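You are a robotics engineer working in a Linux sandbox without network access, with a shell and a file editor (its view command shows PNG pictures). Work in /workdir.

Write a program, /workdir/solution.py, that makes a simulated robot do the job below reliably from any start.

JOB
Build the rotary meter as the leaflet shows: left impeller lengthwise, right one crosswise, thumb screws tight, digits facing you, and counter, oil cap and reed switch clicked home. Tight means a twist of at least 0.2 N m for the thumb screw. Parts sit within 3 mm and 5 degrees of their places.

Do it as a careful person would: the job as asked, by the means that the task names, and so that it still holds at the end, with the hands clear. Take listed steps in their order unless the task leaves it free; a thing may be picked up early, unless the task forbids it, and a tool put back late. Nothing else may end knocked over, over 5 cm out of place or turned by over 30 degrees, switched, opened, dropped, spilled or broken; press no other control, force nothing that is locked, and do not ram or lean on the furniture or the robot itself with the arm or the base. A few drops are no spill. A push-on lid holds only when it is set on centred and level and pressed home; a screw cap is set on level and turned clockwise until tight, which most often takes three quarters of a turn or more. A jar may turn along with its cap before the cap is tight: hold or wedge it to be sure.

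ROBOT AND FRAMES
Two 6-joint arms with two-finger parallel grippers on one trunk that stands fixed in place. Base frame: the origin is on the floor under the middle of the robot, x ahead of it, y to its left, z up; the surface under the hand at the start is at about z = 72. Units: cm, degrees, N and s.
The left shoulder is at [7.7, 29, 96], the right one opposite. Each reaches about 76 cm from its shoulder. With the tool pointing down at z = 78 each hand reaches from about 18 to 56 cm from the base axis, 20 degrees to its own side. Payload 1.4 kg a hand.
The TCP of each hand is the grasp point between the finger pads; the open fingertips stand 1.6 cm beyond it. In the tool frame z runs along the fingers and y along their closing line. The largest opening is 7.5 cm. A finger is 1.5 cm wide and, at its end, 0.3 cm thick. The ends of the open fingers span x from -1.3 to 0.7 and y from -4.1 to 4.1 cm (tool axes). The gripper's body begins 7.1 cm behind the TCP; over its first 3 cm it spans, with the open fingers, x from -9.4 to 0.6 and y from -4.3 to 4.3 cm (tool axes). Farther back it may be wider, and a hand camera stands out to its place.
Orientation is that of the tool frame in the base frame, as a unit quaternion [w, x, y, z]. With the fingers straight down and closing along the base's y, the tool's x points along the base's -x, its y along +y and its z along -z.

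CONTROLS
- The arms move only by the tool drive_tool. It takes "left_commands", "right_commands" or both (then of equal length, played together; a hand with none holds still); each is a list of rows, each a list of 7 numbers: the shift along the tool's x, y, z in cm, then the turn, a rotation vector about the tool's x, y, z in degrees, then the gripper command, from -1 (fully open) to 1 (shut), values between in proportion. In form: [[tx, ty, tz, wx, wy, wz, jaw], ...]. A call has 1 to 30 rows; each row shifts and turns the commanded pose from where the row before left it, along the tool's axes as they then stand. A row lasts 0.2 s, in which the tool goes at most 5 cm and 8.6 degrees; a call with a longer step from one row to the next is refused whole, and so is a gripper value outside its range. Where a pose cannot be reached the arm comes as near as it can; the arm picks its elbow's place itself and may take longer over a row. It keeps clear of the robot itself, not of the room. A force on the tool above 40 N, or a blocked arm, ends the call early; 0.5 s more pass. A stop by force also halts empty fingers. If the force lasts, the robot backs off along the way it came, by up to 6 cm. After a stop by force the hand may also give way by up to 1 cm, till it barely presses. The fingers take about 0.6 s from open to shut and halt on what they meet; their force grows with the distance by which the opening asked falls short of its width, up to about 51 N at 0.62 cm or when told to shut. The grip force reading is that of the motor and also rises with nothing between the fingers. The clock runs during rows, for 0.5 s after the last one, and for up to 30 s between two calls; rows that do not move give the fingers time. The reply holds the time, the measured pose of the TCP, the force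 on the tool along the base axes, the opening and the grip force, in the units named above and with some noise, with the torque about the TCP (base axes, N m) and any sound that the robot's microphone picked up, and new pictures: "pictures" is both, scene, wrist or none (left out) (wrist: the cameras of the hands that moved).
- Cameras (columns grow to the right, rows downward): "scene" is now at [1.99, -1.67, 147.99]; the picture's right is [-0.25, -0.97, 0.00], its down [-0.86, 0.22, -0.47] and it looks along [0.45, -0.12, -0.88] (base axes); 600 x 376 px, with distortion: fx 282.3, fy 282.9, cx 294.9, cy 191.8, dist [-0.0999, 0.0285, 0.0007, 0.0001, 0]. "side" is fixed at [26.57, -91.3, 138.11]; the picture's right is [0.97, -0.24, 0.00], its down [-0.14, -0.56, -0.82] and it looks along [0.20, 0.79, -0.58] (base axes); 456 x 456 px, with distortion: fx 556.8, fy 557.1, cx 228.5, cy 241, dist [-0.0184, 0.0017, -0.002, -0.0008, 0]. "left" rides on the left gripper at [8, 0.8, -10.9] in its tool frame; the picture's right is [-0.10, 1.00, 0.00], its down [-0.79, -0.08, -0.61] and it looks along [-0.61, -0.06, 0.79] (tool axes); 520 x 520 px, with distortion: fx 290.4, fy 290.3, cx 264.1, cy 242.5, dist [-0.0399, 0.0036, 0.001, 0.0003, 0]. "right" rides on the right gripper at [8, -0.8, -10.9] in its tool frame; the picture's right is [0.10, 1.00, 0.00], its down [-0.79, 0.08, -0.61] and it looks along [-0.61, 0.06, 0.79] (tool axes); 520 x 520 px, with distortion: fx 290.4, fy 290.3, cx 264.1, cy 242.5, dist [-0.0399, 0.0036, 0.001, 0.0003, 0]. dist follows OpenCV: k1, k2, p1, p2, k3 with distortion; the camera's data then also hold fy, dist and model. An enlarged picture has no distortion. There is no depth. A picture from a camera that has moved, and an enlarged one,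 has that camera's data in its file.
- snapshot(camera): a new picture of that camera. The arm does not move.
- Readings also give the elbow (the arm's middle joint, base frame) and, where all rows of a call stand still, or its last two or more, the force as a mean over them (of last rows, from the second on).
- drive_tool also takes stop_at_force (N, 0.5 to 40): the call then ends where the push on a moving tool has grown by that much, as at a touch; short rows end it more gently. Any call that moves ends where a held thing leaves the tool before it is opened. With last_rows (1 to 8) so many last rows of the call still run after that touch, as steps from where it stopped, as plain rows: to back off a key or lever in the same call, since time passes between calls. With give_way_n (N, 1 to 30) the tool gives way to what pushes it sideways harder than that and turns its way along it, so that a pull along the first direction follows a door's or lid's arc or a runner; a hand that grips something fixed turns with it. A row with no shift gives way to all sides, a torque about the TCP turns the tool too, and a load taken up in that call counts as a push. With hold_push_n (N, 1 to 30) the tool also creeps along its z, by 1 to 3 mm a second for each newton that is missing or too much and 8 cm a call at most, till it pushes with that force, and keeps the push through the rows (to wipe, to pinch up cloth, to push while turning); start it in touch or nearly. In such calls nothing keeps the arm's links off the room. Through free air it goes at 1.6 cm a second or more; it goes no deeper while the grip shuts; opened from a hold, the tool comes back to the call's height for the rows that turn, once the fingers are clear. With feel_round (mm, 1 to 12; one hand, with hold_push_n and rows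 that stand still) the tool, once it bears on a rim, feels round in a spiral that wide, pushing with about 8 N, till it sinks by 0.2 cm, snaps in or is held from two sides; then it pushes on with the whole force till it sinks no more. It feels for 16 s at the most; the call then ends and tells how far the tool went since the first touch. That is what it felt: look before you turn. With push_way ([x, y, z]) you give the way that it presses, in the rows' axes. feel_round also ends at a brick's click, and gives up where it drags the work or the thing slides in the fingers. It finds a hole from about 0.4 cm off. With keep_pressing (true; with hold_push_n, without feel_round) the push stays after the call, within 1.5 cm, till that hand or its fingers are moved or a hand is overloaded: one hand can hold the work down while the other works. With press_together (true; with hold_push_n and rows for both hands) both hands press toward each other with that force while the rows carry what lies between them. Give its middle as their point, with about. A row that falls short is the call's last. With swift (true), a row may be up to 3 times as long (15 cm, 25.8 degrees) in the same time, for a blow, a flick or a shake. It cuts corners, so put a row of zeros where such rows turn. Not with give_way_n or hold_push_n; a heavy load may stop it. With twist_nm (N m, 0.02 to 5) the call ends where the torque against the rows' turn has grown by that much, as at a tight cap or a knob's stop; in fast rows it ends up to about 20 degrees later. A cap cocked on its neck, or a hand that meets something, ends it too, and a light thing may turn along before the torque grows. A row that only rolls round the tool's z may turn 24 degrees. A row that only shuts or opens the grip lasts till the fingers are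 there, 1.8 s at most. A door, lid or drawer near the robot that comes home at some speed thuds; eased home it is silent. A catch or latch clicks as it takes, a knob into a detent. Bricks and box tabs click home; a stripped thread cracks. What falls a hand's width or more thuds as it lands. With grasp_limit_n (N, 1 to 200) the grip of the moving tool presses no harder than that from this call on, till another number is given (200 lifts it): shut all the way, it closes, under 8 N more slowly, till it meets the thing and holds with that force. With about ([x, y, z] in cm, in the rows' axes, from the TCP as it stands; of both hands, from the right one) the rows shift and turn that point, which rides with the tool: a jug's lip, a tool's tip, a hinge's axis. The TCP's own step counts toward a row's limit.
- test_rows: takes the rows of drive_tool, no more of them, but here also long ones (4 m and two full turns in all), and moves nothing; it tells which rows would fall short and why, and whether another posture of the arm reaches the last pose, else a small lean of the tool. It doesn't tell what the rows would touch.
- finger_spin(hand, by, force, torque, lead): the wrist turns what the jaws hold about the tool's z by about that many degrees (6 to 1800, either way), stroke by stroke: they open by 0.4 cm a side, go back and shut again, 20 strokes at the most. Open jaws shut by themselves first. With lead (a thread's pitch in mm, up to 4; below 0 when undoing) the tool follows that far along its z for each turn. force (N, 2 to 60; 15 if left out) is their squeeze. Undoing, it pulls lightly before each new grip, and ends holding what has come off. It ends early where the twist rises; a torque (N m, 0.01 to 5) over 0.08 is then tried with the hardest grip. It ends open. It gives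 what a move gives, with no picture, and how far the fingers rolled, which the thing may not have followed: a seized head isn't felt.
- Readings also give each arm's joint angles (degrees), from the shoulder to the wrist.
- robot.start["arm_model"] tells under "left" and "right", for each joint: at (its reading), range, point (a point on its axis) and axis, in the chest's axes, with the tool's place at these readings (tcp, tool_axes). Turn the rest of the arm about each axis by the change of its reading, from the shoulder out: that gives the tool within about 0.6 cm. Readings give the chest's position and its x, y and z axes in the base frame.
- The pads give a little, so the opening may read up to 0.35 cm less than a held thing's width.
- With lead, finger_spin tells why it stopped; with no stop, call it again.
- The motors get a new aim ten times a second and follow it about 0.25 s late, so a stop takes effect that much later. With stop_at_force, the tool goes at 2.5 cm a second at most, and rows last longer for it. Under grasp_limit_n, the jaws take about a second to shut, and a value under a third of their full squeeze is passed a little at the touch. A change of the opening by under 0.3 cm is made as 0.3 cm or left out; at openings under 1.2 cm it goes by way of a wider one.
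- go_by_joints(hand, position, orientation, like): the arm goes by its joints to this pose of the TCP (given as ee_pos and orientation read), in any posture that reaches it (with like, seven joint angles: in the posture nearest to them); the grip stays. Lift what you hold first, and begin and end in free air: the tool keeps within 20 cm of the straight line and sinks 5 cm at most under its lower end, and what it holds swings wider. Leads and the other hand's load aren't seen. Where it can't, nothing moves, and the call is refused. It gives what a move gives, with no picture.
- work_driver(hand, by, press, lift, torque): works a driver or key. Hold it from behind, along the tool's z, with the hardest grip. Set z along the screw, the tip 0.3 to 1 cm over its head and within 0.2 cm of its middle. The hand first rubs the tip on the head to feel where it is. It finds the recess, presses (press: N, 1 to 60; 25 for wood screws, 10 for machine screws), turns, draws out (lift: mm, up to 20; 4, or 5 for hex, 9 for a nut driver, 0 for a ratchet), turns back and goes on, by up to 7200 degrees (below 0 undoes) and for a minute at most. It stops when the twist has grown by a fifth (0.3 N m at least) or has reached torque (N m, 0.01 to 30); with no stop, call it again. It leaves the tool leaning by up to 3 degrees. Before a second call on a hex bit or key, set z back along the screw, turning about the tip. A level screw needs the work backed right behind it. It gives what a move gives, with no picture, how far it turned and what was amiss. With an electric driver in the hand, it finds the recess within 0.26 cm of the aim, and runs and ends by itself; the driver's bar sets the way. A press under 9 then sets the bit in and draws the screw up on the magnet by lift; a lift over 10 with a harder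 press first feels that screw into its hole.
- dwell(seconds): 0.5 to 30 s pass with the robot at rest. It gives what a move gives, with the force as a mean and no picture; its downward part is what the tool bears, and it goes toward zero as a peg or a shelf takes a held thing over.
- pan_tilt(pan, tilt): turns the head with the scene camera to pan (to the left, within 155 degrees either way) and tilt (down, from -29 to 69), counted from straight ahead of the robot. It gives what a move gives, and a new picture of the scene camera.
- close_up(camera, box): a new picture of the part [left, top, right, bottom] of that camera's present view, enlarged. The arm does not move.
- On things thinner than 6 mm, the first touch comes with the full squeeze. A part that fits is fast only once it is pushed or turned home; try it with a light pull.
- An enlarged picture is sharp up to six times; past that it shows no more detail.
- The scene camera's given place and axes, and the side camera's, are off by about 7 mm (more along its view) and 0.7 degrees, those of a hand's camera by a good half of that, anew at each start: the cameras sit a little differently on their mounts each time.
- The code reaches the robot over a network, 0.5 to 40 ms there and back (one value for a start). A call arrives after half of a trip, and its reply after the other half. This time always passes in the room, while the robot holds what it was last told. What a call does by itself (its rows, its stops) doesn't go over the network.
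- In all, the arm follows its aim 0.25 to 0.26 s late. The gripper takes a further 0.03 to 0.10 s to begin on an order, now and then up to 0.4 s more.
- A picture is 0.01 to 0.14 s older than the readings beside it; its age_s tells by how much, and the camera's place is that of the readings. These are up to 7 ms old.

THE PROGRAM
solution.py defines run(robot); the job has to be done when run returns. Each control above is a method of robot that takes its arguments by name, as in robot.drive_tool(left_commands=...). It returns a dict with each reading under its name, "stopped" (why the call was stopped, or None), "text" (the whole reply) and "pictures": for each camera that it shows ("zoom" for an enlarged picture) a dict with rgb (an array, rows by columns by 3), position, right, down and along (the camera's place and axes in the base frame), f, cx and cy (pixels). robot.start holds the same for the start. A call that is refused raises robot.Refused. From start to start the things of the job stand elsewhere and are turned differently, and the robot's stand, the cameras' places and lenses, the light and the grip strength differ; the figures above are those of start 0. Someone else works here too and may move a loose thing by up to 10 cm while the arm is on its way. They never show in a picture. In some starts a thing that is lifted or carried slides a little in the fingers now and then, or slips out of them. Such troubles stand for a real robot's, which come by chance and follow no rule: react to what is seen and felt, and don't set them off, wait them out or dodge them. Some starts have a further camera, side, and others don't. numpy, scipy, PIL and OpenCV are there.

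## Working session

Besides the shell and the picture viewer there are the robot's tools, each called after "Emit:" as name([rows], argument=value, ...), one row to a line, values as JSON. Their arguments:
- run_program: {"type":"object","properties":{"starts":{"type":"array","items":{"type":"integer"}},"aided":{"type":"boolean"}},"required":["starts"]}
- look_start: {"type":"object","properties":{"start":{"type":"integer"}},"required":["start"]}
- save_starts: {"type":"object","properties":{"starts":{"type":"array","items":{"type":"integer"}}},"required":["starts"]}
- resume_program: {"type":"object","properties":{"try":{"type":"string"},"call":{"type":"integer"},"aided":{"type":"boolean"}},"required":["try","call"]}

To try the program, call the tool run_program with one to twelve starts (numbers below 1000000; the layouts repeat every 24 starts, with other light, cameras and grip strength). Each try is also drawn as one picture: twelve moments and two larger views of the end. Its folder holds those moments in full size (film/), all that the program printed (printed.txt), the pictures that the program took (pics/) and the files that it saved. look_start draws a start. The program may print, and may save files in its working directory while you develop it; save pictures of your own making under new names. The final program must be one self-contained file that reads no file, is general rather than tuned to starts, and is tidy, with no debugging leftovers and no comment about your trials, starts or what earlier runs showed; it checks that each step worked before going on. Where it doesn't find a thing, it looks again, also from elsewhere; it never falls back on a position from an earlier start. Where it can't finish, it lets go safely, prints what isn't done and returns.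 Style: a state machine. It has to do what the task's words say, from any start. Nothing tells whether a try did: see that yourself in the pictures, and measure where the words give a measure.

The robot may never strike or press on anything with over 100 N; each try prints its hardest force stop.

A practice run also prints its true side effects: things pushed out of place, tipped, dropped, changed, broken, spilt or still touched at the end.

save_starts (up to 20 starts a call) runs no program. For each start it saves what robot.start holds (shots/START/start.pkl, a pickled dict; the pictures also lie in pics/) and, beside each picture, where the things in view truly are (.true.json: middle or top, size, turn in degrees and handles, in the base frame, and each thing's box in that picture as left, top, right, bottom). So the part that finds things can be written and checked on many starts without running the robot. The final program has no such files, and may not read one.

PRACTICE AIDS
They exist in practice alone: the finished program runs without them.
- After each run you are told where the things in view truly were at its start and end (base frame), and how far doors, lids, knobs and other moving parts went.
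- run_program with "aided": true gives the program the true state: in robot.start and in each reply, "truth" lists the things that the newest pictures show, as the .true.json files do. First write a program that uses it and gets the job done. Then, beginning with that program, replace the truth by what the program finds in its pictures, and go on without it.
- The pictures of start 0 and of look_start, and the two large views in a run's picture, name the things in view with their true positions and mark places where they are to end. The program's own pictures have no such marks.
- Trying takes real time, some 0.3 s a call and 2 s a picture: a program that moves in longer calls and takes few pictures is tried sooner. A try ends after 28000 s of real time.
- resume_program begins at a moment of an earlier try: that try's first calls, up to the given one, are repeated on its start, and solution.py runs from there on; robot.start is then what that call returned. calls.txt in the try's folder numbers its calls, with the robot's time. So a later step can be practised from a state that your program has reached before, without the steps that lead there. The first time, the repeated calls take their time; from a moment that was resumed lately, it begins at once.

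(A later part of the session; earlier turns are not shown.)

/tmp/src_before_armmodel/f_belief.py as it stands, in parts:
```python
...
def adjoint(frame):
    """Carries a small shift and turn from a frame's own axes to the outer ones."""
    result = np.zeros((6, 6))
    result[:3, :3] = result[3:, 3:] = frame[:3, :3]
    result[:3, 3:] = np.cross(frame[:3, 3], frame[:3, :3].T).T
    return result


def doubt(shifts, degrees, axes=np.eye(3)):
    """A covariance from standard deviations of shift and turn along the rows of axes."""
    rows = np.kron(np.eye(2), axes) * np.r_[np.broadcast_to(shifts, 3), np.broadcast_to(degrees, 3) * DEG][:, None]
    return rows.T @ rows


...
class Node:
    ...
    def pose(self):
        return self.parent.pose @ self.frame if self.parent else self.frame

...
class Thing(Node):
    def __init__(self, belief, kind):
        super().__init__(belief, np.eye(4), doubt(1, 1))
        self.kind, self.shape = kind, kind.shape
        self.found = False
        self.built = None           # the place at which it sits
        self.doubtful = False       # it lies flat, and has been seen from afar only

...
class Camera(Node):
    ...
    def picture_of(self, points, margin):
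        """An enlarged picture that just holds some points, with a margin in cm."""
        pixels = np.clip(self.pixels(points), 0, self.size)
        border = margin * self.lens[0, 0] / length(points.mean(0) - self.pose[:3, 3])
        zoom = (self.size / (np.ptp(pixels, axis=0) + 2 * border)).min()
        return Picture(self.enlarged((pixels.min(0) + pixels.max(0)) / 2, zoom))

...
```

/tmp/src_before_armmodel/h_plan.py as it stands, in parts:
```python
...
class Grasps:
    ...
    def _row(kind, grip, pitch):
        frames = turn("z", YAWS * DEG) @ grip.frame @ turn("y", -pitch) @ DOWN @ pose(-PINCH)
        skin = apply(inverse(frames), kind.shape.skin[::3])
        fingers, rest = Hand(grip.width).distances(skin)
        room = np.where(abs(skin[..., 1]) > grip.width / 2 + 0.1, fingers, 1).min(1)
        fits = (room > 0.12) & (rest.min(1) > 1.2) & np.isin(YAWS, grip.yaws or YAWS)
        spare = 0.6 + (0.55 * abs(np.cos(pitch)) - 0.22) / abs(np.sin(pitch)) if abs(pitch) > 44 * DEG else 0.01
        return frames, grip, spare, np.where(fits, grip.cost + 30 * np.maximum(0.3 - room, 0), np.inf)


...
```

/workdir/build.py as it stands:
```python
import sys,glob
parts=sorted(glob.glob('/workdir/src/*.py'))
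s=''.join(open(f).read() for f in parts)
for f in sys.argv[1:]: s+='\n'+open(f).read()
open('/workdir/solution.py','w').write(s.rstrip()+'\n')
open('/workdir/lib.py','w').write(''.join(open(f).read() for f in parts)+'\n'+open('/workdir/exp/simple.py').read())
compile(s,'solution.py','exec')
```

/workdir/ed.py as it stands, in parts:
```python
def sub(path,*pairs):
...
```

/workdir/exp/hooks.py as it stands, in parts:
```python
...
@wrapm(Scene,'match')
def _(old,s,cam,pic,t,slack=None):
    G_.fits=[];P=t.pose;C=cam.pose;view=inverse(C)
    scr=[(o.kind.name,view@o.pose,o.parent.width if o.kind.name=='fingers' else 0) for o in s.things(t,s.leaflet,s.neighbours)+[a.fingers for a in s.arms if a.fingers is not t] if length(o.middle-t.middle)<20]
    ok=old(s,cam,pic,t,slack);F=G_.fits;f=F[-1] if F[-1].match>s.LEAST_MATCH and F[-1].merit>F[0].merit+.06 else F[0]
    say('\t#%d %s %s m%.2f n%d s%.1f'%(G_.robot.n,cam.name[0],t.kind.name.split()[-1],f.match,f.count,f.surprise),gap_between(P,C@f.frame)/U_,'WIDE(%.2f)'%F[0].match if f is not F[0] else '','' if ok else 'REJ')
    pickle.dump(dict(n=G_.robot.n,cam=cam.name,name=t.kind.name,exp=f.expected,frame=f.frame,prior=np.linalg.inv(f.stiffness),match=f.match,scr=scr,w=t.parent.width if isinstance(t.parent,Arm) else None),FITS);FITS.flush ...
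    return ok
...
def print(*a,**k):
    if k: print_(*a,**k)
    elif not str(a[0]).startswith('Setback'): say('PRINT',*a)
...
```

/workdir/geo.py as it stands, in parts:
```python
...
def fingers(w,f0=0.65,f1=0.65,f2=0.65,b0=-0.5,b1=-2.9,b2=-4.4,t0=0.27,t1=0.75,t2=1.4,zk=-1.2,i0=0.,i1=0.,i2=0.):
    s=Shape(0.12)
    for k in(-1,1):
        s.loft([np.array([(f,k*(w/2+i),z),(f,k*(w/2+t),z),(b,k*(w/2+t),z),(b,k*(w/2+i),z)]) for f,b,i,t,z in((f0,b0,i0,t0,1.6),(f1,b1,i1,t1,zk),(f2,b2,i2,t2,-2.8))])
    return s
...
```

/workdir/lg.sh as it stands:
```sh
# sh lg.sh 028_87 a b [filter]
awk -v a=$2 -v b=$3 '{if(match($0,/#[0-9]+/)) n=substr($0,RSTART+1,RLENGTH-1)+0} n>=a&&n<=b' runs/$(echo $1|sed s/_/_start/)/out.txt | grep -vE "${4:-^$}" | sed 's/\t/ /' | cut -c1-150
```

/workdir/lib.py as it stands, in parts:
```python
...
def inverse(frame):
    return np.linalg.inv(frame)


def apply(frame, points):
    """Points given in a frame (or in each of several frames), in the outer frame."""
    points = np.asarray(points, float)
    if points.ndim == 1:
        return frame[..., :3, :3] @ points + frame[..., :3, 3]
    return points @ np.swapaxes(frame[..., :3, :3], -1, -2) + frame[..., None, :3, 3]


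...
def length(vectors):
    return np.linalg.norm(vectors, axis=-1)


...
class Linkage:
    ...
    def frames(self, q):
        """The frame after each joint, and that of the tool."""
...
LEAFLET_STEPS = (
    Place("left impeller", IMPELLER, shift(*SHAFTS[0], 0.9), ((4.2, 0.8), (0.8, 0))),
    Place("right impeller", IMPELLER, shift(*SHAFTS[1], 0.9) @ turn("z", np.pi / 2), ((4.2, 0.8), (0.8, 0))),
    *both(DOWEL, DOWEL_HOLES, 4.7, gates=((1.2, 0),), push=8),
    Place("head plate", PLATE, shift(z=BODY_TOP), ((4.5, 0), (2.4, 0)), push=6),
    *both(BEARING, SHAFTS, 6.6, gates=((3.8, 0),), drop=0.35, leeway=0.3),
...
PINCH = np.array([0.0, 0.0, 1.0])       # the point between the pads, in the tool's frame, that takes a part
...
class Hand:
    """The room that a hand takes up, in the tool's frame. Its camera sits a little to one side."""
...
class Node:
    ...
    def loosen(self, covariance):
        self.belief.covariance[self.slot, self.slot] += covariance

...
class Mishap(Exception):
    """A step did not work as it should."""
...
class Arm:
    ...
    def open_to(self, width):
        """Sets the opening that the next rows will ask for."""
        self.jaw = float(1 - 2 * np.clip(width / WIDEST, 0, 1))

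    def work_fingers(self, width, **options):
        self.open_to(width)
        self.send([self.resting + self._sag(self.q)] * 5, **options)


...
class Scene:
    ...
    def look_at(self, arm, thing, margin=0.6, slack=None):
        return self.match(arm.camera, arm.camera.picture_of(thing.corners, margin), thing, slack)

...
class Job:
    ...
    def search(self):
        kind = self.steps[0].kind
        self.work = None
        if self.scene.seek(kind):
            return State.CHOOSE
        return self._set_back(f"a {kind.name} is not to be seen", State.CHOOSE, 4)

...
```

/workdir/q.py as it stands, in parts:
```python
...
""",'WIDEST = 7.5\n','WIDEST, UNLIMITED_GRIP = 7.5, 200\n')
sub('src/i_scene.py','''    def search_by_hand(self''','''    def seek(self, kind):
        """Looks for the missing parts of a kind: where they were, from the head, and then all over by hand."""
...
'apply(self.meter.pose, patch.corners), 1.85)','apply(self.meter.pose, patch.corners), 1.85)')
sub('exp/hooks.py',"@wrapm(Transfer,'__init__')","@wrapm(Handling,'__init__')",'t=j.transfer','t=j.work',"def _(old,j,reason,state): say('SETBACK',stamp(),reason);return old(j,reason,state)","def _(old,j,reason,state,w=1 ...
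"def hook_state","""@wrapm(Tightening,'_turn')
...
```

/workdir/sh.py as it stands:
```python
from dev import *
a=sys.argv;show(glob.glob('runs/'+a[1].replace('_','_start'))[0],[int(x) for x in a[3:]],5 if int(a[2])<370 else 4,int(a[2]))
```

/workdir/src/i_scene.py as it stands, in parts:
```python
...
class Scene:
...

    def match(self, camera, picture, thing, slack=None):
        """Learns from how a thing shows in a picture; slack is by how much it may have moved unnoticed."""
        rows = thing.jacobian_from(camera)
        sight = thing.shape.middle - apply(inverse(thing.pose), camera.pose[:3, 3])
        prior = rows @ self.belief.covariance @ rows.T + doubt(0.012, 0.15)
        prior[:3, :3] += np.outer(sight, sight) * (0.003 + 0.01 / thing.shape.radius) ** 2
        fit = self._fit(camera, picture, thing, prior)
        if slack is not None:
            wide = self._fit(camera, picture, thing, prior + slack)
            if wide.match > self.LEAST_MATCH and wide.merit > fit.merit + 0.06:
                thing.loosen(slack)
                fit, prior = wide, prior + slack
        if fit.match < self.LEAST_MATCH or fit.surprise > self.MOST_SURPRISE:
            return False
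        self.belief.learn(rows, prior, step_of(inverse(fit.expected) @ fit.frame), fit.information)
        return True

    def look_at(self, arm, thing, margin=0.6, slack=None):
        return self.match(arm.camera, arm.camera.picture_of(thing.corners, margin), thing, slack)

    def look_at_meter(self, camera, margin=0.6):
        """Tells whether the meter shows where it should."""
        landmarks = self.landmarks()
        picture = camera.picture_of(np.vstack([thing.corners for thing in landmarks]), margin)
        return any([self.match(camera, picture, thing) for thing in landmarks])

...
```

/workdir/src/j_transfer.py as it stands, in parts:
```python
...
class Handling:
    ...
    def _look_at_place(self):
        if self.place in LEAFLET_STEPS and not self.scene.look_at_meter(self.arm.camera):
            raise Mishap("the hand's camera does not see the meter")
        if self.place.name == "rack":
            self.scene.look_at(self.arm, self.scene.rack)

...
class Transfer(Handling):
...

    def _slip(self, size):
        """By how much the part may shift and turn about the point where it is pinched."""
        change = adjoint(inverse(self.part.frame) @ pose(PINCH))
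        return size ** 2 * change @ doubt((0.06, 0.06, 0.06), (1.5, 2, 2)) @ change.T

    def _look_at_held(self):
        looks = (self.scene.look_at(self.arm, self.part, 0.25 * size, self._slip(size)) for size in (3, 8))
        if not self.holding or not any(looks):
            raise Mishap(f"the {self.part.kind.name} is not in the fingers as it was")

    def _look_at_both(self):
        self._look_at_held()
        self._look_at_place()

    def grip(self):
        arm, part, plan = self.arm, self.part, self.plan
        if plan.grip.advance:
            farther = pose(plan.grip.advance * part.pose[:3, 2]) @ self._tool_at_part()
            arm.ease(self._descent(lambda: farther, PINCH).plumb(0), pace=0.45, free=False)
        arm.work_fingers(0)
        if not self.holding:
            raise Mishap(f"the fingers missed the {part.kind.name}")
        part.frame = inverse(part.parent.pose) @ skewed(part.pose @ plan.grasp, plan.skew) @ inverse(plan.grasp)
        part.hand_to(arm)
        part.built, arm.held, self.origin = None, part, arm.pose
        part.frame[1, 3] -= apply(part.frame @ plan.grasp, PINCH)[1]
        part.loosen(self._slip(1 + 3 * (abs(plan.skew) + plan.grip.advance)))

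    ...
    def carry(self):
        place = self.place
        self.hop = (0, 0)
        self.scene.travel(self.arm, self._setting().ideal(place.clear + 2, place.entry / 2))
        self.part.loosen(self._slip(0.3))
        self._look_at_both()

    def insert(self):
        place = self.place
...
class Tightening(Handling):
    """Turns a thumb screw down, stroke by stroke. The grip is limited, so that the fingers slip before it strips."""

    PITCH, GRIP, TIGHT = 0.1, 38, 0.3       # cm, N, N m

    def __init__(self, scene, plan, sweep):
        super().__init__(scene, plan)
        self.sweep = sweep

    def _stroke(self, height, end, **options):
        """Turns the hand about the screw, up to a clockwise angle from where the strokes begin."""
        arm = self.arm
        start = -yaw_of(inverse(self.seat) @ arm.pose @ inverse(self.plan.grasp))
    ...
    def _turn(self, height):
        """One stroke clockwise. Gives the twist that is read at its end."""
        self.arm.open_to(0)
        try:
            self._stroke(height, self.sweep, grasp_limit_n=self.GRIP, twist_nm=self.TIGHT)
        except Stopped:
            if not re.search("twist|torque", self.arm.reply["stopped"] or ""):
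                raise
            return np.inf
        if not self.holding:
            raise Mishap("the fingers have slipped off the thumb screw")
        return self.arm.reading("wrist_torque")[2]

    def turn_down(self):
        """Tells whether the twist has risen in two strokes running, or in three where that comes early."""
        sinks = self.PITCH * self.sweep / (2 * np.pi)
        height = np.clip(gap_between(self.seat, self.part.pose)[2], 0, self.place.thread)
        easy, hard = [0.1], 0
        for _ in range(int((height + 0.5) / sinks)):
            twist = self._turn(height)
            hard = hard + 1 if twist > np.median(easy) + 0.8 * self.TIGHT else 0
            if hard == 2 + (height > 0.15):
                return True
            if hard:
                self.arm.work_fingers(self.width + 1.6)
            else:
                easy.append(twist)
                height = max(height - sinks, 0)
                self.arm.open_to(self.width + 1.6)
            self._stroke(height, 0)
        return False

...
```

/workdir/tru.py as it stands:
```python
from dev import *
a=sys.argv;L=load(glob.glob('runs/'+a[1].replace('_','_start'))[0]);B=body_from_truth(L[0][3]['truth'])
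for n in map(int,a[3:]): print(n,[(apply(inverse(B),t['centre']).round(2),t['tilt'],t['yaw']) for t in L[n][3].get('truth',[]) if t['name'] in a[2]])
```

```bash
cd /workdir; grep -l -i "crack" runs/*/out.txt runs/*/printed.txt runs/*/calls.txt 2>/dev/null | head; awk '/tight right/{p=1} p&&/PLAN counter/{exit} p' runs/030_start110/out.txt | sed 's/TRUE \[[^]]*\]//;s/\(\.[0-9][0-9]\)[0-9]*/\1/g' | grep -v "trim\|^[A-Z]* #[0-9]* t[0-9]*$\|torque grew\|cover" | cut -c1-330 | head -34
```

```text
PLAN thumb screw -> tight right thumb screw right c2.7 w2.40 pinch [0. 0. 7.65] rel10 [16. 32. 90. 56. 9. -74.] [16. 32. 91. 54. 10. -74.]
	#698 r screw m0.70 n126 s0.8 [-0.01 -0. -0.05 0.18 0.03 -0.04] 
	#700 r screw m0.69 n126 s1.4 [0.01 -0.08 -0.03 -0. 0.06 -0.23] 
	#702 r screw m0.69 n128 s0.4 [-0.01 -0. 0.01 0.01 0.03 0.34] 
	#705 r screw m0.67 n128 s1.3 [-0.03 -0.1 0.01 -0.07 0.1 0.19] 
	stroke #707 t1324 120 h0.60 0.08 2.27 34.9 [-2.4, -0.4, 3.1]  foot 5.6 yaw 25 tilt 0 
	stroke #709 t1338 120 h0.57 0.11 2.27 34.7 [-0.9, 0.4, 5.0]  foot 5.5 yaw -95 tilt 0 
	TEXT #710 t1340 ["right hand out of reach, approached as far as the arm can: row 1 (row 1: the arm can't take that pose from this posture; short by 0.0 cm and 4.0 degrees)"]
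SETBACK #710 t1340 the right arm was stopped: out of reach
PLAN thumb screw -> tight right thumb screw right c3.0 w2.40 pinch [0. 0. 7.65] rel25 [9. 32. 90. 59. 25. -91.] [9. 32. 91. 57. 25. -91.]
	#716 r screw m0.68 n140 s1.8 [0.02 -0.14 -0.12 -0.03 -0.01 0.22] 
	#718 r screw m0.67 n149 s0.7 [0.04 -0. -0.02 0.05 -0.09 0.16] 
	#720 r screw m0.74 n154 s0.8 [-0.03 -0.02 -0.05 -0.07 -0.01 0.15] 
	#722 r screw m0.73 n154 s1.0 [0.01 0.06 0.01 0.05 -0.05 0.16] 
	stroke #725 t1367 120 h0.60 0.12 2.3 34.0 [-5.7, -2.1, 0.1]  foot 5.5 yaw 147 tilt 0 
	stroke #727 t1375 120 h0.57 inf 2.3 35.0 [-2.5, 0.4, -2.3]  foot 5.5 yaw 143 tilt 0 
	stroke #731 t1381 120 h0.57 inf 2.32 35.0 [-5.6, -0.4, -2.4]  foot 5.5 yaw 133 tilt 0 
	stroke #735 t1388 120 h0.57 inf 2.27 35.3 [-3.7, 0.2, -2.5]  foot 5.5 yaw 123 tilt 0 
	#740 r screw m0.69 n137 s3.5 [0.07 -0.08 0.57 -0.23 0.08 -2.25] 
SETBACK #740 t1393 the tight right thumb screw does not sit right
	= tight right thumb screw [0.06 0.02 0.46 -0.21 0.1 -2.26]  foot 5.5 yaw 124 tilt 0 belief [5.35 -0.38 9.45] yaw 148 tilt 0
PLAN thumb screw -> tight right thumb screw right c2.9 w2.40 pinch [0. 0. 7.65] rel25 [9. 32. 90. 58. 25. -91.] [9. 32. 92. 57. 25. -91.]
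	#743 r screw m0.68 n138 s1.2 [-0.06 0.01 0.06 0.19 0.09 0.77] 
	#745 r screw m0.70 n144 s1.2 [0. 0.02 0.05 -0.13 -0.08 0.23] 
	#747 r screw m0.77 n149 s0.8 [-0.02 -0.03 0.01 -0.11 -0.03 0.39] 
	#749 r screw m0.75 n149 s1.0 [-0.01 -0.06 -0.01 -0.09 -0. 0.25] 
	stroke #751 t1413 120 h0.48 0.12 2.3 34.4 [-4.4, -1.5, 0.4]  foot 5.5 yaw 5 tilt 0 
	stroke #753 t1420 120 h0.45 inf 2.27 35.1 [-4.0, 0.5, -3.0]  foot 5.5 yaw -4 tilt 0 
	stroke #757 t1428 120 h0.45 inf 2.27 35.4 [-3.7, 0.8, -2.9]  foot 5.5 yaw -23 tilt 0 
	stroke #761 t1435 120 h0.45 inf 2.27 35.0 [-4.1, 1.7, -3.0]  foot 5.5 yaw -27 tilt 0 
	#766 r screw m0.71 n137 s3.1 [0.08 -0.06 0.51 -0.4 0.08 0.24] 
SETBACK #766 t1440 the tight right thumb screw does not sit right
	= tight right thumb screw [0.06 0.03 0.41 -0.38 0.11 0.23]  foot 5.5 yaw -27 tilt 0 belief [5.34 -0.4 9.39] yaw 148 tilt 1
PLAN thumb screw -> tight right thumb screw right c2.9 w2.40 pinch [0. 0. 7.65] rel25 [10. 23. 105. 36. 19. -47.] [10. 23. 106. 35. 19. -47.]
```

```bash
cd /workdir && cat > /tmp/e.py <<'EOF'
from ed import sub
sub('src/j_transfer.py',
'''        if self.place in LEAFLET_STEPS and not self.scene.look_at_meter(self.arm.camera):
            raise Mishap("the hand's camera does not see the meter")
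''','''        if self.place in LEAFLET_STEPS:
            self.scene.look_at_meter(self.arm.camera)
''',
('    def _slip(self, size):','    def _look_at_both'),'''    def _slip(self, size):
        """By how much the part may shift and turn about the point where it is pinched, most of all along the pads."""
        change, root = adjoint(inverse(self.part.frame) @ pose(PINCH)), np.sqrt(size)
        return change @ doubt(0.06 * np.r_[size, root, size], (1.5 * root, 2 * size, 2 * root)) @ change.T

    def _look_at_held(self):
        """Where the part shows less well than it did, it has slid in the fingers."""
        look = functools.partial(self.scene.look_at, self.arm, self.part)
        if not (self.holding and (look(0.75, self._slip(3), 0.87 * self.part.match) or look(2.2, self._slip(9)))):
            raise Mishap(f"the {self.part.kind.name} is not in the fingers as it was")

''',
'''    PITCH, GRIP, TIGHT = 0.1, 38, 0.3       # cm, N, N m
''','''    PITCH = 0.1
    TIGHT, MOST_TWIST = 0.24, 0.65      # N m
''',
'''        self.sweep = sweep

    def _stroke''','''        self.sweep, self.squeeze = sweep, 38

    def _stroke''',
'grasp_limit_n=self.GRIP, twist_nm=self.TIGHT','grasp_limit_n=self.squeeze, twist_nm=self.MOST_TWIST',
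('        easy, hard = [0.1], 0','            self._stroke(height, 0)'),'''        easy, hard = [0.1], 0
        for _ in range(int((height + 0.5) / sinks)):
            twist = self._turn(height)
            hard = hard + 1 if twist > np.median(easy) + self.TIGHT else 0
            if hard == 2 + (height > 0.15):
                return True
            if twist > np.median(easy) + self.TIGHT / 2:
                self.squeeze += 0 if hard else 4
                self.arm.work_fingers(self.width + 1.6)
            else:
                easy.append(twist)
                height = max(height - sinks, 0)
                self.arm.open_to(self.width + 1.6)
''')
sub('src/i_scene.py',
'def match(self, camera, picture, thing, slack=None):','def match(self, camera, picture, thing, slack=None, least=0.0):',
'''        if fit.match < self.LEAST_MATCH or fit.surprise > self.MOST_SURPRISE:
            return False
''','''        if fit.match < max(least, self.LEAST_MATCH) or fit.surprise > self.MOST_SURPRISE:
            return False
        thing.match = fit.match
''',
'''margin=0.6, slack=None):
        return self.match(arm.camera, arm.camera.picture_of(thing.corners, margin), thing, slack)''',
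'''margin=0.6, slack=None, least=0.0):
        return self.match(arm.camera, arm.camera.picture_of(thing.corners, margin), thing, slack, least)''')
sub('src/f_belief.py','''        self.built = None ''','''        self.match = 0.0            # how well the last picture bore it out
        self.built = None ''')
sub('exp/hooks.py','def _(old,s,cam,pic,t,slack=None):','def _(old,s,cam,pic,t,slack=None,least=0.):','ok=old(s,cam,pic,t,slack)','ok=old(s,cam,pic,t,slack,least)')
EOF
PYTHONPATH=/workdir python3 /tmp/e.py; grep "PLAN thumb" runs/030_start96/out.txt | cut -c1-170; sh lg.sh 030_96 456 520 'xxx' | cut -c1-130
```

```text
PLAN thumb screw -> left thumb screw left c0.4 w2.40 pinch [0. 0. 7.65] rel25 [-19. 38. 94. 30. -13. 39.] [-41. 49. 65. 42. 0. -1.]
PLAN thumb screw -> mat left c16.5 w0.57 pinch [0. 0. 4.8] rel95 [-34. 72. 46. 52. 4. -20.] [-33. 35. 120. 26. -16. 58.]
PLAN thumb screw -> mat left c11.1 w0.57 pinch [0. 0. 4.8] rel110 [-31. 64. 61. 39. -6. -18.] [-47. 51. 92. 16. -19. 39.]
PLAN thumb screw -> right thumb screw right c1.9 w2.40 pinch [0. 0. 7.65] rel-40 [22. 34. 130. -2. 39. -59.] [0. 38. 99. 43. 40. 90.]
PLAN thumb screw -> right thumb screw right c2.0 w2.40 pinch [0. 0. 7.65] rel-35 [19. 37. 126. 4. 45. -66.] [40. 36. 98. 45. -35. -91.]
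PLAN thumb screw -> right thumb screw right c2.0 w2.40 pinch [0. 0. 7.65] rel-35 [19. 35. 131. -6. 44. -62.] [40. 36. 98. 46. -35. -91.]
PLAN thumb screw -> tight left thumb screw right c2.9 w2.40 pinch [0. 0. 7.65] rel15 [32. 44. 69. 58. 13. -57.] [32. 45. 69. 58. 13. -57.]
PLAN thumb screw -> tight right thumb screw right c2.8 w2.40 pinch [0. 0. 7.65] rel10 [22. 36. 83. 56. 9. -58.] [22. 37. 84. 55. 9. -58.]
 #456 l screw m0.67 n215 s1.2 [-0.02 -0.03 -0.03 -0.19 -0.17 -0.07] 
 trim 0.0 x0 [-0.01 -0.05] [-0.01 -0.05 -0.01 -0.86 -1.57 0.04] h0.19
LIFT #460 t764
 #462 l screw m0.72 n140 s0.3 [-0.01 0.02 0.05 -0.1 0.29 -0.17] 
 in hand [0.19 0.01 0.13 0.71 -1.16 0.2 ] w 0.45 TRUE [-12. 1.9 4. ] foot 2.2 yaw 164 tilt 95 belief [-11.85 1.72 4.07] yaw 165 ti
CARRY #462 t766
 #464 l screw m0.66 n140 s0.2 [-0. -0. 0. -0.05 0.17 -0.02] 
INSERT #464 t773
 = mat [0.08 -0.17 0.3 -0.22 -0.4 -0.12] TRUE [-3.8 -9.8 0.9] foot -1.3 yaw 94 tilt 81 belief [-3.83 -9.94 1.08] yaw 91 tilt 82
PRESS #465 t776
 = mat [0.09 -0.17 0.28 -0.35 -0.32 -0.1 ] TRUE [-3.8 -9.8 0.9] foot -1.3 yaw 94 tilt 81 belief [-3.83 -9.92 1.07] yaw 91 tilt 82
RELEASE #466 t777
CHECK #468 t781
 #469 l screw m0.67 n308 s2.1 [0.09 -0.21 0.23 0.1 1.39 -1.85] 
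SETBACK #469 t781 the thumb screw has to be taken anew
 = mat [-0. -0.09 0.05 0.33 1.58 -1.78] TRUE [-3.8 -9.9 0.8] foot -1.4 yaw 94 tilt 82 belief [-3.91 -10.12 0.79] yaw 90 tilt 82
CHOOSE #469 t781
PLAN thumb screw -> right thumb screw right c1.9 w2.40 pinch [0. 0. 7.65] rel-40 [22. 34. 130. -2. 39. -59.] [0. 38. 99. 43. 40. 9
APPROACH #469 t781
 #475 r screw m0.63 n209 s1.7 [0.08 -0.12 0.14 0.21 -1.59 0.4 ] 
GRASP #475 t801
 #477 r screw m0.77 n115 s1.6 [0.03 -0.12 0.02 0.21 -0.36 -0.08] 
 trim 0.0 x1 [0.17 0.04] [-0.02 -0.08 0.03 0.19 -1.45 -0.34] h0.47
 #479 r screw m0.77 n115 s0.8 [-0.01 -0.01 -0.01 -0.11 0.03 -0.13] 
 trim 0.0 x0 [-0.03 -0.09] [-0.03 -0.09 0.04 0.13 -1.43 -0.41] h0.47
LIFT #481 t810
 #483 r screw m0.87 n96 s1.2 [-0.56 -0.07 -0.07 -0.39 -5.46 4.64] WIDE(0.79) 
 in hand [0.07 0.07 -0.02 2.03 0.17 -7.85] w 2.26 TRUE [-3.8 -9.8 3.4] foot 1.2 yaw 94 tilt 83 belief [-3.92 -10.21 3.36] yaw 95 t
CARRY #483 t813
 #486 r screw m0.86 n102 s0.3 [-0.03 0.01 0.02 0.07 0.16 0.14] 
 #487 r cover m0.83 n212 s2.3 [0.06 -0.13 0.06 0.1 0.16 0.2 ] 
INSERT #487 t823
 #489 r screw m0.85 n102 s0.4 [0.01 -0.01 0.03 -0.03 -0.07 -0.01] 
 #490 r cover m0.85 n216 s2.0 [-0.03 0.06 0.08 0.33 0.19 0.09] 
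 trim 5.7 x2 [-0.01 0.08] [0.02 0.01 -0.01 0.38 1.64 0.39] h6.30
 #493 r screw m0.86 n102 s0.2 [-0.01 0. 0. 0. 0.05 0.02] 
 #494 r cover m0.85 n217 s1.7 [0. -0.07 0. 0.02 0.15 0.04] 
 trim 5.7 x0 [0.03 -0.04] [0.03 -0.04 -0.01 0.34 1.64 0.35] h6.33
 press 2 0 #496 t833 [0.06 0.02 0.03] F [-0.6, 0.6, 3.6]
 #499 r screw m0.86 n102 s0.2 [-0.01 -0. 0. -0.02 0.04 0.05] 
 #500 r cover m0.88 n217 s1.1 [-0.03 0.05 -0. 0.14 0.08 0.19] 
 trim 5.7 x2 [0.05 0.05] [-0.05 -0.01 0.02 0.69 1.86 0.34] h6.43
 #503 r screw m0.87 n102 s0.1 [-0. 0. -0. 0. -0. 0.01] 
 #504 r cover m0.87 n213 s0.9 [-0.02 -0.01 0. -0. 0.06 0.14] 
 trim 5.7 x0 [-0.06 -0.01] [-0.06 -0.01 0.02 0.67 1.88 0.38] h6.44
 press 2 0 #506 t844 [0.05 -0.02 0.04] F [-0.2, -0.3, 4.7]
 #509 r screw m0.86 n102 s0.1 [-0. -0. 0. -0.02 0.01 0.02] 
 #510 r cover m0.86 n218 s1.0 [-0.01 0.05 0.05 0.18 0.05 0.09] 
 trim 5.7 x0 [0.01 0.06] [0.01 0.06 -0. 0.75 1.79 0.38] h6.20
 press 2 0 #512 t851 [0.06 -0. 0.03] F [0.0, -0.3, 3.1]
 #515 r screw m0.85 n102 s0.2 [0. -0. 0. -0.02 -0.02 0.02] 
 #516 r cover m0.86 n217 s0.9 [-0.03 0.04 0.01 0.18 0.12 0. ] 
 trim 5.7 x0 [0.06 0.02] [0.06 0.02 -0.02 0.58 1.77 0.49] h6.44
 press 2 0 #518 t859 [0.13 -0.05 0.04] F [1.1, 0.0, 3.7]
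```

```bash
cd /workdir && python3 build.py && ./py sh.py 030_96 360 479 489 490 $(grep "r screw" runs/030_start96/out.txt | awk '{print substr($1,2)}' | awk '$1>590' | head -1)
```

```text
(no output)
```

View /tmp/m.png

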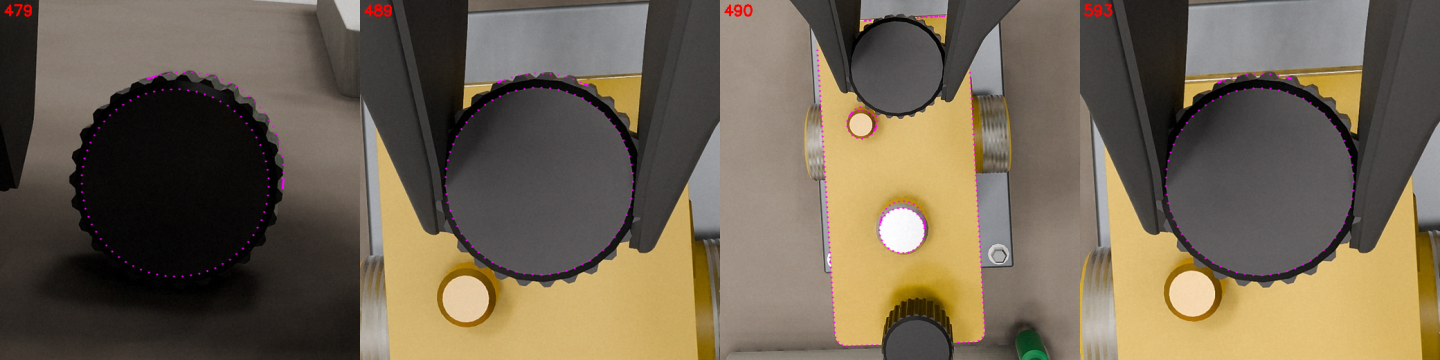

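```bash
cd /workdir && grep "PLAN imp\|SETB" runs/030_start106/out.txt | head -14 | cut -c1-170; sh lg.sh 030_106 76 112 'xxx' | cut -c1-150
```

```text
PLAN impeller -> mat left c6.8 w4.60 pinch [0. 0. 3.6] rel120 [-35. 69. 55. 28. 9. -18.] [-16. 28. 134. 9. -29. 72.]
SETBACK #44 t133 the impeller is not where it was seen
PLAN impeller -> mat right c7.4 w0.78 pinch [0. 0. 7.] rel110 [17. 69. 53. 37. -3. 35.] [51. 54. 83. 24. 12. -5.]
SETBACK #70 t209 the impeller has to be taken anew
PLAN impeller -> left impeller left c2.7 w0.78 pinch [0. 0. 7.] rel65 [-17. 40. 123. 14. -26. -75.] [-55. 47. 105. -28. 39. -22.]
SETBACK #156 t372 the impeller does not go in
SETBACK #230 t503 the impeller does not go in
PLAN impeller -> left impeller left c5.3 w0.78 pinch [0. 0. 7.] rel70 [-17. 38. 146. -31. -28. -78.] [-46. 46. 118. -54. 6. -2.]
PLAN impeller -> mat left c8.7 w0.78 pinch [0. 0. 7.] rel130 [-19. 73. 51. 16. 1. -1.] [-33. 32. 134. -11. -33. 50.]
SETBACK #287 t633 the impeller has to be taken anew
PLAN impeller -> right impeller right c2.5 w0.78 pinch [0. 0. 7.] rel-50 [46. 41. 117. -9. 27. -36.] [2. 49. 100. 28. 50. 94.]
SETBACK #486 t930 the right ball bearing does not sit right
SETBACK #895 t1957 the reed switch has to be taken anew
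 #76 l impeller m0.69 n321 s0.4 [-0.01 -0. -0.01 0.03 -0.06 0.06] 
 trim 2.0 x0 [0.04 -0.04] [0.04 -0.04 -0.04 0.36 -1.01 0.05] h2.42
 #78 l impeller m0.69 n321 s1.2 [-0.02 -0.05 -0.01 -0.01 -0.09 -0. ] 
 trim 0.0 x0 [-0.05 -0.04] [-0.05 -0.04 0.03 0.9 -0.05 -0.23] h0.19
LIFT #80 t239
 #82 l impeller m0.73 n267 s2.1 [0.02 -0.11 -0.16 -0.21 0.21 0.16] 
 in hand [0.09 -0.02 0.09 -0.5 -0.54 -0.13] w 0.73 TRUE [-17.8 -13.6 3.5] foot 2.4 yaw -120 tilt 90 belief [-17.84 -13.85 3.47] yaw -120 tilt 90
CARRY #82 t242
 #84 l impeller m0.79 n266 s1.7 [0.05 -0. 0.03 -0.15 -0.75 -0.33] 
 #85 l body m0.96 n278 s2.2 [-0.14 -0.15 0.1 -0.62 0.29 0.14] 
INSERT #85 t248
 #87 l impeller m0.79 n258 s0.6 [-0.02 0. 0.01 -0.03 -0.05 -0.03] 
 #88 l body m0.92 n287 s1.0 [-0.04 0.03 0.03 0.02 0.15 0.09] 
 trim 4.2 x2 [0.06 -0.04] [0.03 0.04 0.01 0.89 0.64 -0.13] h4.75
 #91 l impeller m0.77 n258 s0.4 [-0.01 0. 0. -0.02 -0.03 -0.01] 
 #92 l body m0.92 n286 s1.0 [0.01 0.05 0.01 0.02 0.02 0.16] 
 trim 4.2 x2 [0.05 0.08] [-0.05 -0.02 0. 0.48 0.88 0.16] h4.86
 #95 l impeller m0.80 n260 s0.4 [-0.01 0. 0. -0.03 -0.01 -0.06] 
 #96 l body m0.92 n284 s1.2 [-0.02 -0.05 0.04 -0.19 0.09 0.08] 
 trim 4.2 x0 [-0.06 -0.05] [-0.06 -0.05 -0. 0.39 0.92 0.23] h4.84
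 #99 l impeller m0.86 n158 s1.6 [-0.43 0.06 -0.02 0.28 2.45 6.53] WIDE(0.72) 
 #100 l body m0.70 n441 s0.5 [-0.01 0.04 0. 0.06 -0.03 0.01] 
 trim 1.2 x2 [0.48 0. ] [0.01 -0.04 -0.02 -4.35 -0.12 -0.87] h1.98
 press 3.0 2 #104 t272 [0.03 -0.21 0.04] F [-1.0, 1.0, 5.5]
 #107 l impeller m0.85 n171 s0.6 [-0.03 0. -0. -0.04 -0.02 0.56] 
 #108 l body m0.70 n429 s1.2 [-0.08 -0.06 0.01 -0.08 0.04 0.1 ] 
 trim 1.4 x3 [-0.06 -0.09] [-0.05 -0.04 -0. -4.48 0.28 -0.74] h1.34
```

```bash
cd /workdir && ./py tru.py 030_106 impeller 96 97 98 100 104 108 140 156 162 180 2>&1 | cut -c1-200;  sh lg.sh 030_106 156 182 'body' | cut -c1-150; ./py sh.py 030_106 400 96 99 100 108
```

```text
96 [(array([-20.9,  18.4,   1.1]), 90, 72.0), (array([-1.5,  0.1, 10.5]), 1, 90.0)]
97 [(array([-20.9,  18.4,   1.1]), 90, 72.0), (array([-1.6, -0.1,  8.8]), 0, 90.0)]
98 [(array([-20.9,  18.4,   1.1]), 90, 72.0), (array([-1.5, -0.1,  6.9]), 0, 90.0)]
100 [(array([-20.9,  18.4,   1.1]), 90, 72.0), (array([-1.5, -0.1,  6.9]), 0, 90.0)]
104 [(array([-20.9,  18.4,   1.1]), 90, 72.0), (array([-0.7,  0.5,  6.5]), 4, 85.0)]
108 [(array([-20.9,  18.4,   1.1]), 90, 72.0), (array([-1.2,  0.3,  7. ]), 5, 85.0)]
140 [(array([-20.9,  18.4,   1.1]), 90, 72.0), (array([-1.2,  0.2,  7. ]), 3, 84.0)]
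156 [(array([-20.9,  18.4,   1.1]), 90, 72.0), (array([-1.7,  0. ,  6.9]), 2, 83.0)]
162 [(array([-20.9,  18.4,   1.1]), 90, 72.0), (array([-2.1, -0.2, 11.8]), 2, 91.0)]
180 [(array([-20.9,  18.4,   1.1]), 90, 72.0), (array([-0.9,  0.5,  6.5]), 5, 85.0)]
SETBACK #156 t372 the impeller does not go in
RECOVER #156 t372
LIFT #156 t372
 #158 l impeller m0.88 n211 s0.9 [0.03 -0.01 0. 0.03 -0.05 0.26] 
 in hand [0.14 -0.11 -0.06 -6.53 0.95 -3.25] w 0.73 TRUE [-1.7 0. 9.4] foot 4.5 yaw 173 tilt 2 belief [-1.8 -0.19 9.27] yaw -180 tilt 2
CARRY #158 t374
 #160 l impeller m0.72 n278 s2.3 [0.33 -0.08 0.01 0.34 -0.36 -7.69] WIDE(0.63) 
INSERT #161 t377
 square x1 [0.63 0.05 0.13]
 #164 l impeller m0.72 n270 s0.7 [0.05 -0.01 0. -0.06 -0.03 -0.25] 
 trim 4.2 x5 [-0.1 0.05] [-0.03 -0. 0. 1.05 0.04 0.18] h4.74
 #171 l impeller m0.70 n268 s0.4 [0.02 -0. -0. -0. 0.02 -0.14] 
 trim 4.2 x0 [-0.01 0.01] [-0.01 0.01 0.01 1.02 0.04 0.38] h4.73
 #175 l impeller m0.86 n166 s2.0 [-0.29 0.04 0. -0.12 0.29 6.81] WIDE(0.78) 
 trim 1.3 x2 [0.26 -0.12] [-0.07 -0.03 0.01 -3.8 1.29 -0.74] h2.03
 press 3.0 2 #180 t406 [0.09 -0.15 0.06] F [0.0, 0.5, 5.5]
```

View /tmp/m.png

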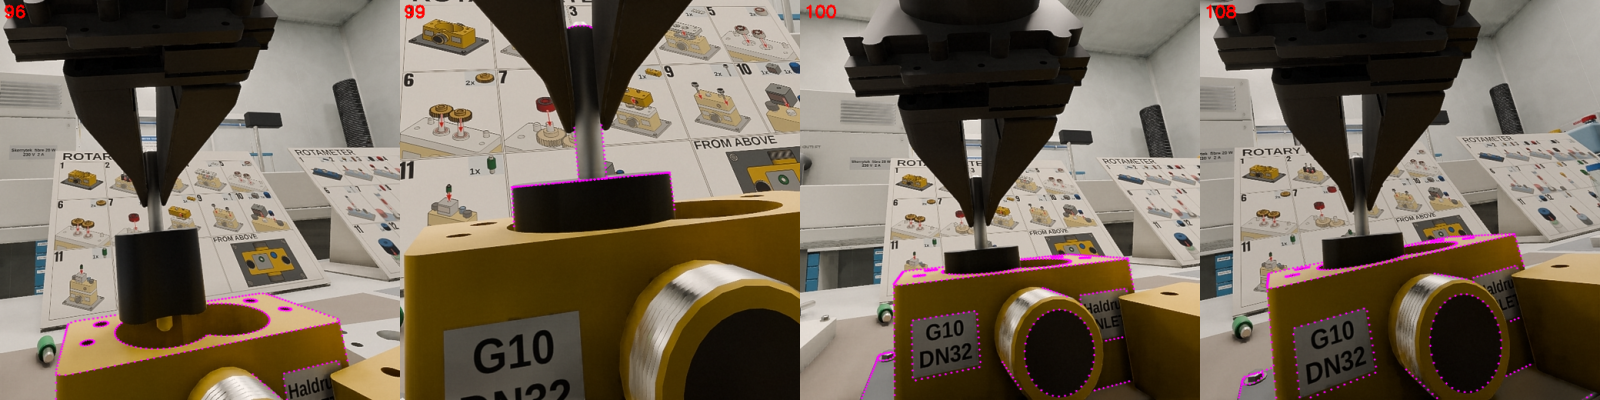

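```bash
cd /workdir && cat > /tmp/t.py <<'EOF'
import sys,re,glob,numpy as np
R=[]
for d in sorted(glob.glob('/workdir/runs/0[23]*')):
    if d[14:17] not in('028','029','030'): continue
    st='';last={}
    for l in open(d+'/out.txt'):
        if re.match(r'[A-Z_]+ #',l) and not l.startswith('SETB'): st=l.split()[0]
        m=re.search(r'#(\d+) [lr] (\w+) m(\S+) n(\d+) s(\S+) \[(.*?)\] ?(?:WIDE\((.*)\))?',l)
        if not m: continue
        if m[7] and st in('LIFT','CARRY','INSERT'):
            v=np.array(m[6].split(),float);R.append((float(m[3])-float(m[7]),'%s#%s %s %s %.0f>%.0f>%.0f %.1f/%.0f'%(d[23:],m[1],st[0],m[2][:3],100*last.get(m[2],0),100*float(m[7]),100*float(m[3]),np.linalg.norm(v[:3]),np.linalg.norm(v[3:]))))
        last[m[2]]=float(m[3])
print(len(R));print('; '.join(r[1] for r in sorted(R)))
EOF
./py /tmp/t.py
```

```text
32
83#371 L cov 80>81>81 0.4/1; 94#488 C cou 86>81>81 0.3/3; 99#480 C cov 81>85>86 0.2/2; 83#473 L scr 51>67>72 0.9/9; 94#89 I imp 75>72>78 0.1/1; 104#478 L scr 70>63>70 0.2/5; 108#446 L scr 48>66>73 0.5/4; 87#56 I imp 76>70>77 0.0/1; 87#58 I imp 75>71>78 0.0/1; 104#502 C scr 60>68>76 0.3/2; 106#175 I imp 70>78>86 0.3/7; 96#483 L scr 77>79>87 0.6/7; 78#56 I imp 75>71>79 0.1/1; 106#160 C imp 88>63>72 0.3/8; 88#495 C scr 64>55>67 0.9/7; 106#99 I imp 80>72>86 0.4/7; 83#44 C imp 76>52>67 0.0/4; 97#502 C scr 63>60>75 0.8/6; 99#454 L cov 46>26>42 0.6/14; 85#483 I scr 66>48>64 1.3/9; 95#110 C imp 72>59>75 0.6/4; 99#448 C cov 83>23>46 0.8/13; 85#476 I scr 54>40>66 1.4/9; 105#425 C cov 80>37>72 0.4/1; 85#82 C imp 75>43>78 0.3/1; 89#449 I cou 82>43>82 0.1/3; 99#457 C cov 39>42>86 1.5/15; 104#92 I imp 79>33>82 0.4/1; 89#344 C cov 76>26>75 0.4/5; 97#402 C cov 75>18>68 0.7/2; 94#389 C cov 88>36>88 0.6/2; 106#822 C cou 88>25>82 0.5/3
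```

```bash
cd /workdir && cat > /tmp/e.py <<'EOF'
from ed import sub
sub('src/j_transfer.py',
('    def _look_at_held(self):','    def grip(self)'),'''    def _look_at_held(self, slips=(3, 9)):
        """Allows for ever more slip, as long as the part shows less well than it did."""
        part = self.part
        looks = (self.scene.look_at(self.arm, part, max(0.75, slip / 4), self._slip(slip) if slip else None,
                                    least=0.86 * part.match * (slip < slips[-1])) for slip in slips)
        if not self.holding or not any(looks):
            raise Mishap(f"the {part.kind.name} is not in the fingers as it was")

    def _look_at_both(self):
        self._look_at_held((0, 3, 9))
        self._look_at_place()

''',
'''        self.part.loosen(self._slip(0.3))
        self._look_at_both()
''','''        self.part.loosen(self._slip(0.3))
        self._look_at_held()
        self._look_at_place()
''')
sub('src/h_plan.py',
'''        return frames, grip, spare, np.where(fits, grip.cost + 30 * np.maximum(0.3 - room, 0), np.inf)
''','''        end_on = not kind.folds and length(apply(frames[0], Hand(0).camera[:3, 3])[:2]) < 4.8
        unseen = 1.5 * end_on * max(grip.frame[2, 3] - 1.4, 0)
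        return frames, grip, spare, np.where(fits, grip.cost + unseen + 30 * np.maximum(0.3 - room, 0), np.inf)
''')
EOF
PYTHONPATH=/workdir python3 /tmp/e.py; grep "PLAN imp" runs/030_start110/out.txt | cut -c1-170; sh lg.sh 030_110 98 109 'xxx' | cut -c1-130;  grep "PLAN timing" runs/030_start110/out.txt | cut -c1-170; sh lg.sh 030_110 398 413 'xxx' | cut -c1-130; cat mv.py | head -20; ./py mv.py 030_110 right 408 414; ./py mv.py 030_110 left 104 110
```

```text
PLAN impeller -> left impeller left c0.8 w0.78 pinch [0. 0. 7.] rel35 [-15. 35. 106. 5. -10. 13.] [-49. 57. 63. 25. 5. -7.]
PLAN impeller -> mat left c12.5 w0.78 pinch [0. 0. 8.2] rel-90 [-23. 74. 50. 31. -7. 102.] [-34. 54. 92. 64. -2. -93.]
PLAN impeller -> mat right c11.5 w4.60 pinch [0. 0. 3.6] rel135 [29. 71. 56. 9. 12. -12.] [62. 41. 120. -27. -2. 2.]
PLAN impeller -> mat left c11.7 w4.07 pinch [1.6 0. 2.83] rel-27 [-23. 70. 55. 22. -13. 20.] [-48. 53. 87. 49. -35. 105.]
PLAN impeller -> right impeller right c3.4 w0.78 pinch [0. 0. 7.6] rel-50 [27. 33. 127. 24. 40. -94.] [-5. 48. 100. 37. 50. 83.]
 #102 l impeller m0.68 n115 s1.4 [0.03 0.08 -0.01 0.11 -0.11 -4.52] WIDE(0.28) 
 trim 0.0 x3 [0.42 -0.22] [-0.02 -0.11 -0.01 -2.34 3.65 -0.73] h1.79
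 #106 l impeller m0.68 n101 s0.6 [0.01 -0.02 0.03 0.06 0.15 0.05] 
 trim 0.0 x0 [-0.02 -0.12] [-0.02 -0.12 -0.01 -2.28 3.79 -0.7 ] h1.77
SETBACK #109 t203 the fingers do not get down to the impeller
RECOVER #109 t203
PLAN timing gear -> left timing gear right c0.7 w3.10 pinch [0. 0. 0.85] rel-0 [42. 32. 126. 22. -0. -18.] [29. 42. 85. 53. 0. -81.]
PLAN timing gear -> right timing gear right c0.8 w3.10 pinch [0. 0. 1.] rel15 [7. 66. 57. 42. 0. -2.] [18. 36. 94. 43. 13. -61.]
PLAN timing gear -> right timing gear right c0.9 w3.10 pinch [0. 0. 1.] rel20 [6. 64. 62. 40. 14. -42.] [17. 33. 100. 35. 16. -51.]
CHECK #398 t666
 #399 r body m0.72 n209 s2.0 [0.08 -0.07 -0.1 -0.27 -0.03 0.01] 
 #399 r plate m0.81 n295 s3.5 [-0.03 -0. 0.13 -0.15 0.23 0.07] 
 #400 r gear m0.83 n324 s0.8 [-0.02 0.07 -0.03 0.34 0.25 -0.21] 
 = left timing gear [-0.01 0.03 0.04 0.34 0.24 -0.21] TRUE [-1.6 0. 8.4] foot 7.7 yaw 48 tilt 0 belief [-1.63 -0.01 8.44] yaw 50 t
CHOOSE #400 t666
PLAN timing gear -> right timing gear right c0.8 w3.10 pinch [0. 0. 1.] rel15 [7. 66. 57. 42. 0. -2.] [18. 36. 94. 43. 13. -61.]
APPROACH #400 t666
 #403 r gear m0.78 n370 s0.6 [0.06 -0.03 -0.06 0.13 0.23 -0. ] 
GRASP #403 t674
 #406 r gear m0.87 n367 s0.8 [0.03 0.02 -0.08 -0.09 0.06 -0.16] 
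 trim 0.0 x3 [0.1 0.03] [0. 0.03 -0. 0.13 0.42 -0.23] h0.47
 #410 r gear m0.87 n367 s0.6 [0.05 0. -0.06 -0.05 0.04 -0.07] 
 trim 0.0 x0 [0.02 0.03] [0.02 0.03 -0.01 0.1 0.42 -0.27] h0.49
SETBACK #413 t689 the fingers do not get down to the timing gear
RECOVER #413 t689
from dev import *
a=sys.argv;d=glob.glob('runs/'+a[1].replace('_','_start'))[0];h=a[2]
for m in moves(d,h):
    if int(a[3])<=m['n']<=int(a[4]):
        ex=[l for l in m['r']['text'].split('\n') if not l.startswith(('left_','right_','left joints','right joints','t:','chest','head p'))]
        print(re.sub(' +',' ',' '.join(map(str,(m['n'],len(m['A']),'t%.1f'%m['r']['t'],'aim',m['A'][-1].round(1),'lag',(m['A'][-1]-m['q']).round(1),'pre',(m['A'][max(-2,-len(m['A']))]-m['q']).round(1),m['r'][h+'_ee_pos'],'F',m['r'][h+'_ft_force'],ex or '')))))
408 4 t682.3 aim [ 7.7 65. 56.6 37.8 -0.7 -3.4] lag [-0.1 -0.3 -0.1 -0. 0. 0.1] pre [-0.1 -0.3 -0.1 1.2 0. 0.1] [59.64, -23.19, 75.03] F [0.1, 0.1, 0.0] 
409 4 t683.6 aim [ 7.7 65. 56.6 37.8 -0.7 -3.4] lag [ 0. -0.2 -0.5 -0.1 -0.1 -0. ] pre [ 0. -0.2 -0.5 1.4 -0.1 -0. ] [59.5, -23.23, 74.99] F [0.1, 0.5, -0.4] 
411 5 t685.9 aim [ 7.7 65.4 56.6 37.8 -0.7 -3.4] lag [ 0. 0.1 -0.5 -0.2 -0. -0. ] pre [ 0. 2.2 -0.5 -0.2 -0. -0. ] [59.35, -23.27, 74.82] F [-3.6, -0.3, 0.4] 
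412 5 t687.4 aim [ 7.7 65.2 56.6 37.8 -0.7 -3.4] lag [-0.1 -0.1 -0.6 -0.1 0. -0.1] pre [-0.1 2.1 -0.6 -0.1 0. -0.1] [59.33, -23.22, 74.79] F [-1.0, -0.4, 0.0] 
413 5 t689.2 aim [ 7.7 65.2 56.6 37.8 -0.7 -3.4] lag [-0. -0.2 -0. -0.3 -0.1 -0. ] pre [-0. 2.1 -0. -0.3 -0.1 -0. ] [59.57, -23.2, 74.98] F [-2.8, -0.7, 0.0] 
414 5 t690.7 aim [ 7.7 65.2 56.6 37.8 -0.7 -3.4] lag [-0. -0.2 0.1 -0.3 -0.1 -0. ] pre [-0. -0.2 0.1 -0.3 -0.1 -0. ] [59.58, -23.18, 74.98] F [-4.4, -1.5, 0.4] 
104 4 t196.0 aim [-23.3 68.6 59. 17.9 -8.1 107. ] lag [-0.1 0.2 -0.1 -0.2 -0.6 -0. ] pre [-0.1 0.2 -0.1 -2. -2. 1.3] [66.1, 6.42, 76.14] F [2.9, 0.5, 0.3] 
105 4 t197.4 aim [-23.3 68.6 59. 17.9 -8. 107. ] lag [-0.1 0.2 0. -0.3 -0.3 -0.1] pre [-0.1 0.2 0. -2.1 -2.1 -0.1] [66.09, 6.38, 76.12] F [2.5, -0.2, 1.3] 
107 6 t199.3 aim [-23.3 69.7 59. 17.9 -8. 107. ] lag [-0. 0.5 -0.2 0.6 -0.5 -0. ] pre [-0. 2.8 -0.2 0.6 -0.5 -0. ] [66.05, 6.43, 75.4] F [-0.7, 0.5, 1.4] 
108 6 t201.0 aim [-23.3 69.9 59. 17.9 -8. 107. ] lag [-0.1 0.6 -0. 0.5 -0.5 -0. ] pre [-0.1 3.1 -0. 0.5 -0.5 -0. ] [66.03, 6.47, 75.34] F [-7.6, 4.3, 3.3] 
109 6 t202.7 aim [-23.3 69.9 59. 17.9 -8. 107. ] lag [-0.1 0.4 0.3 0.2 -0.5 0. ] pre [-0.1 3.1 0.3 0.2 -0.5 0. ] [66.11, 6.51, 75.35] F [4.9, -2.2, 2.3] 
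110 5 t204.2 aim [-23.3 69.9 59. 17.9 -8. 107. ] lag [-0.1 0.6 0. 0.6 -0.5 0. ] pre [-0.1 0.6 0. 0.6 -0.5 0. ] [66.11, 6.51, 75.37] F [5.1, -2.9, 0.9] 
```

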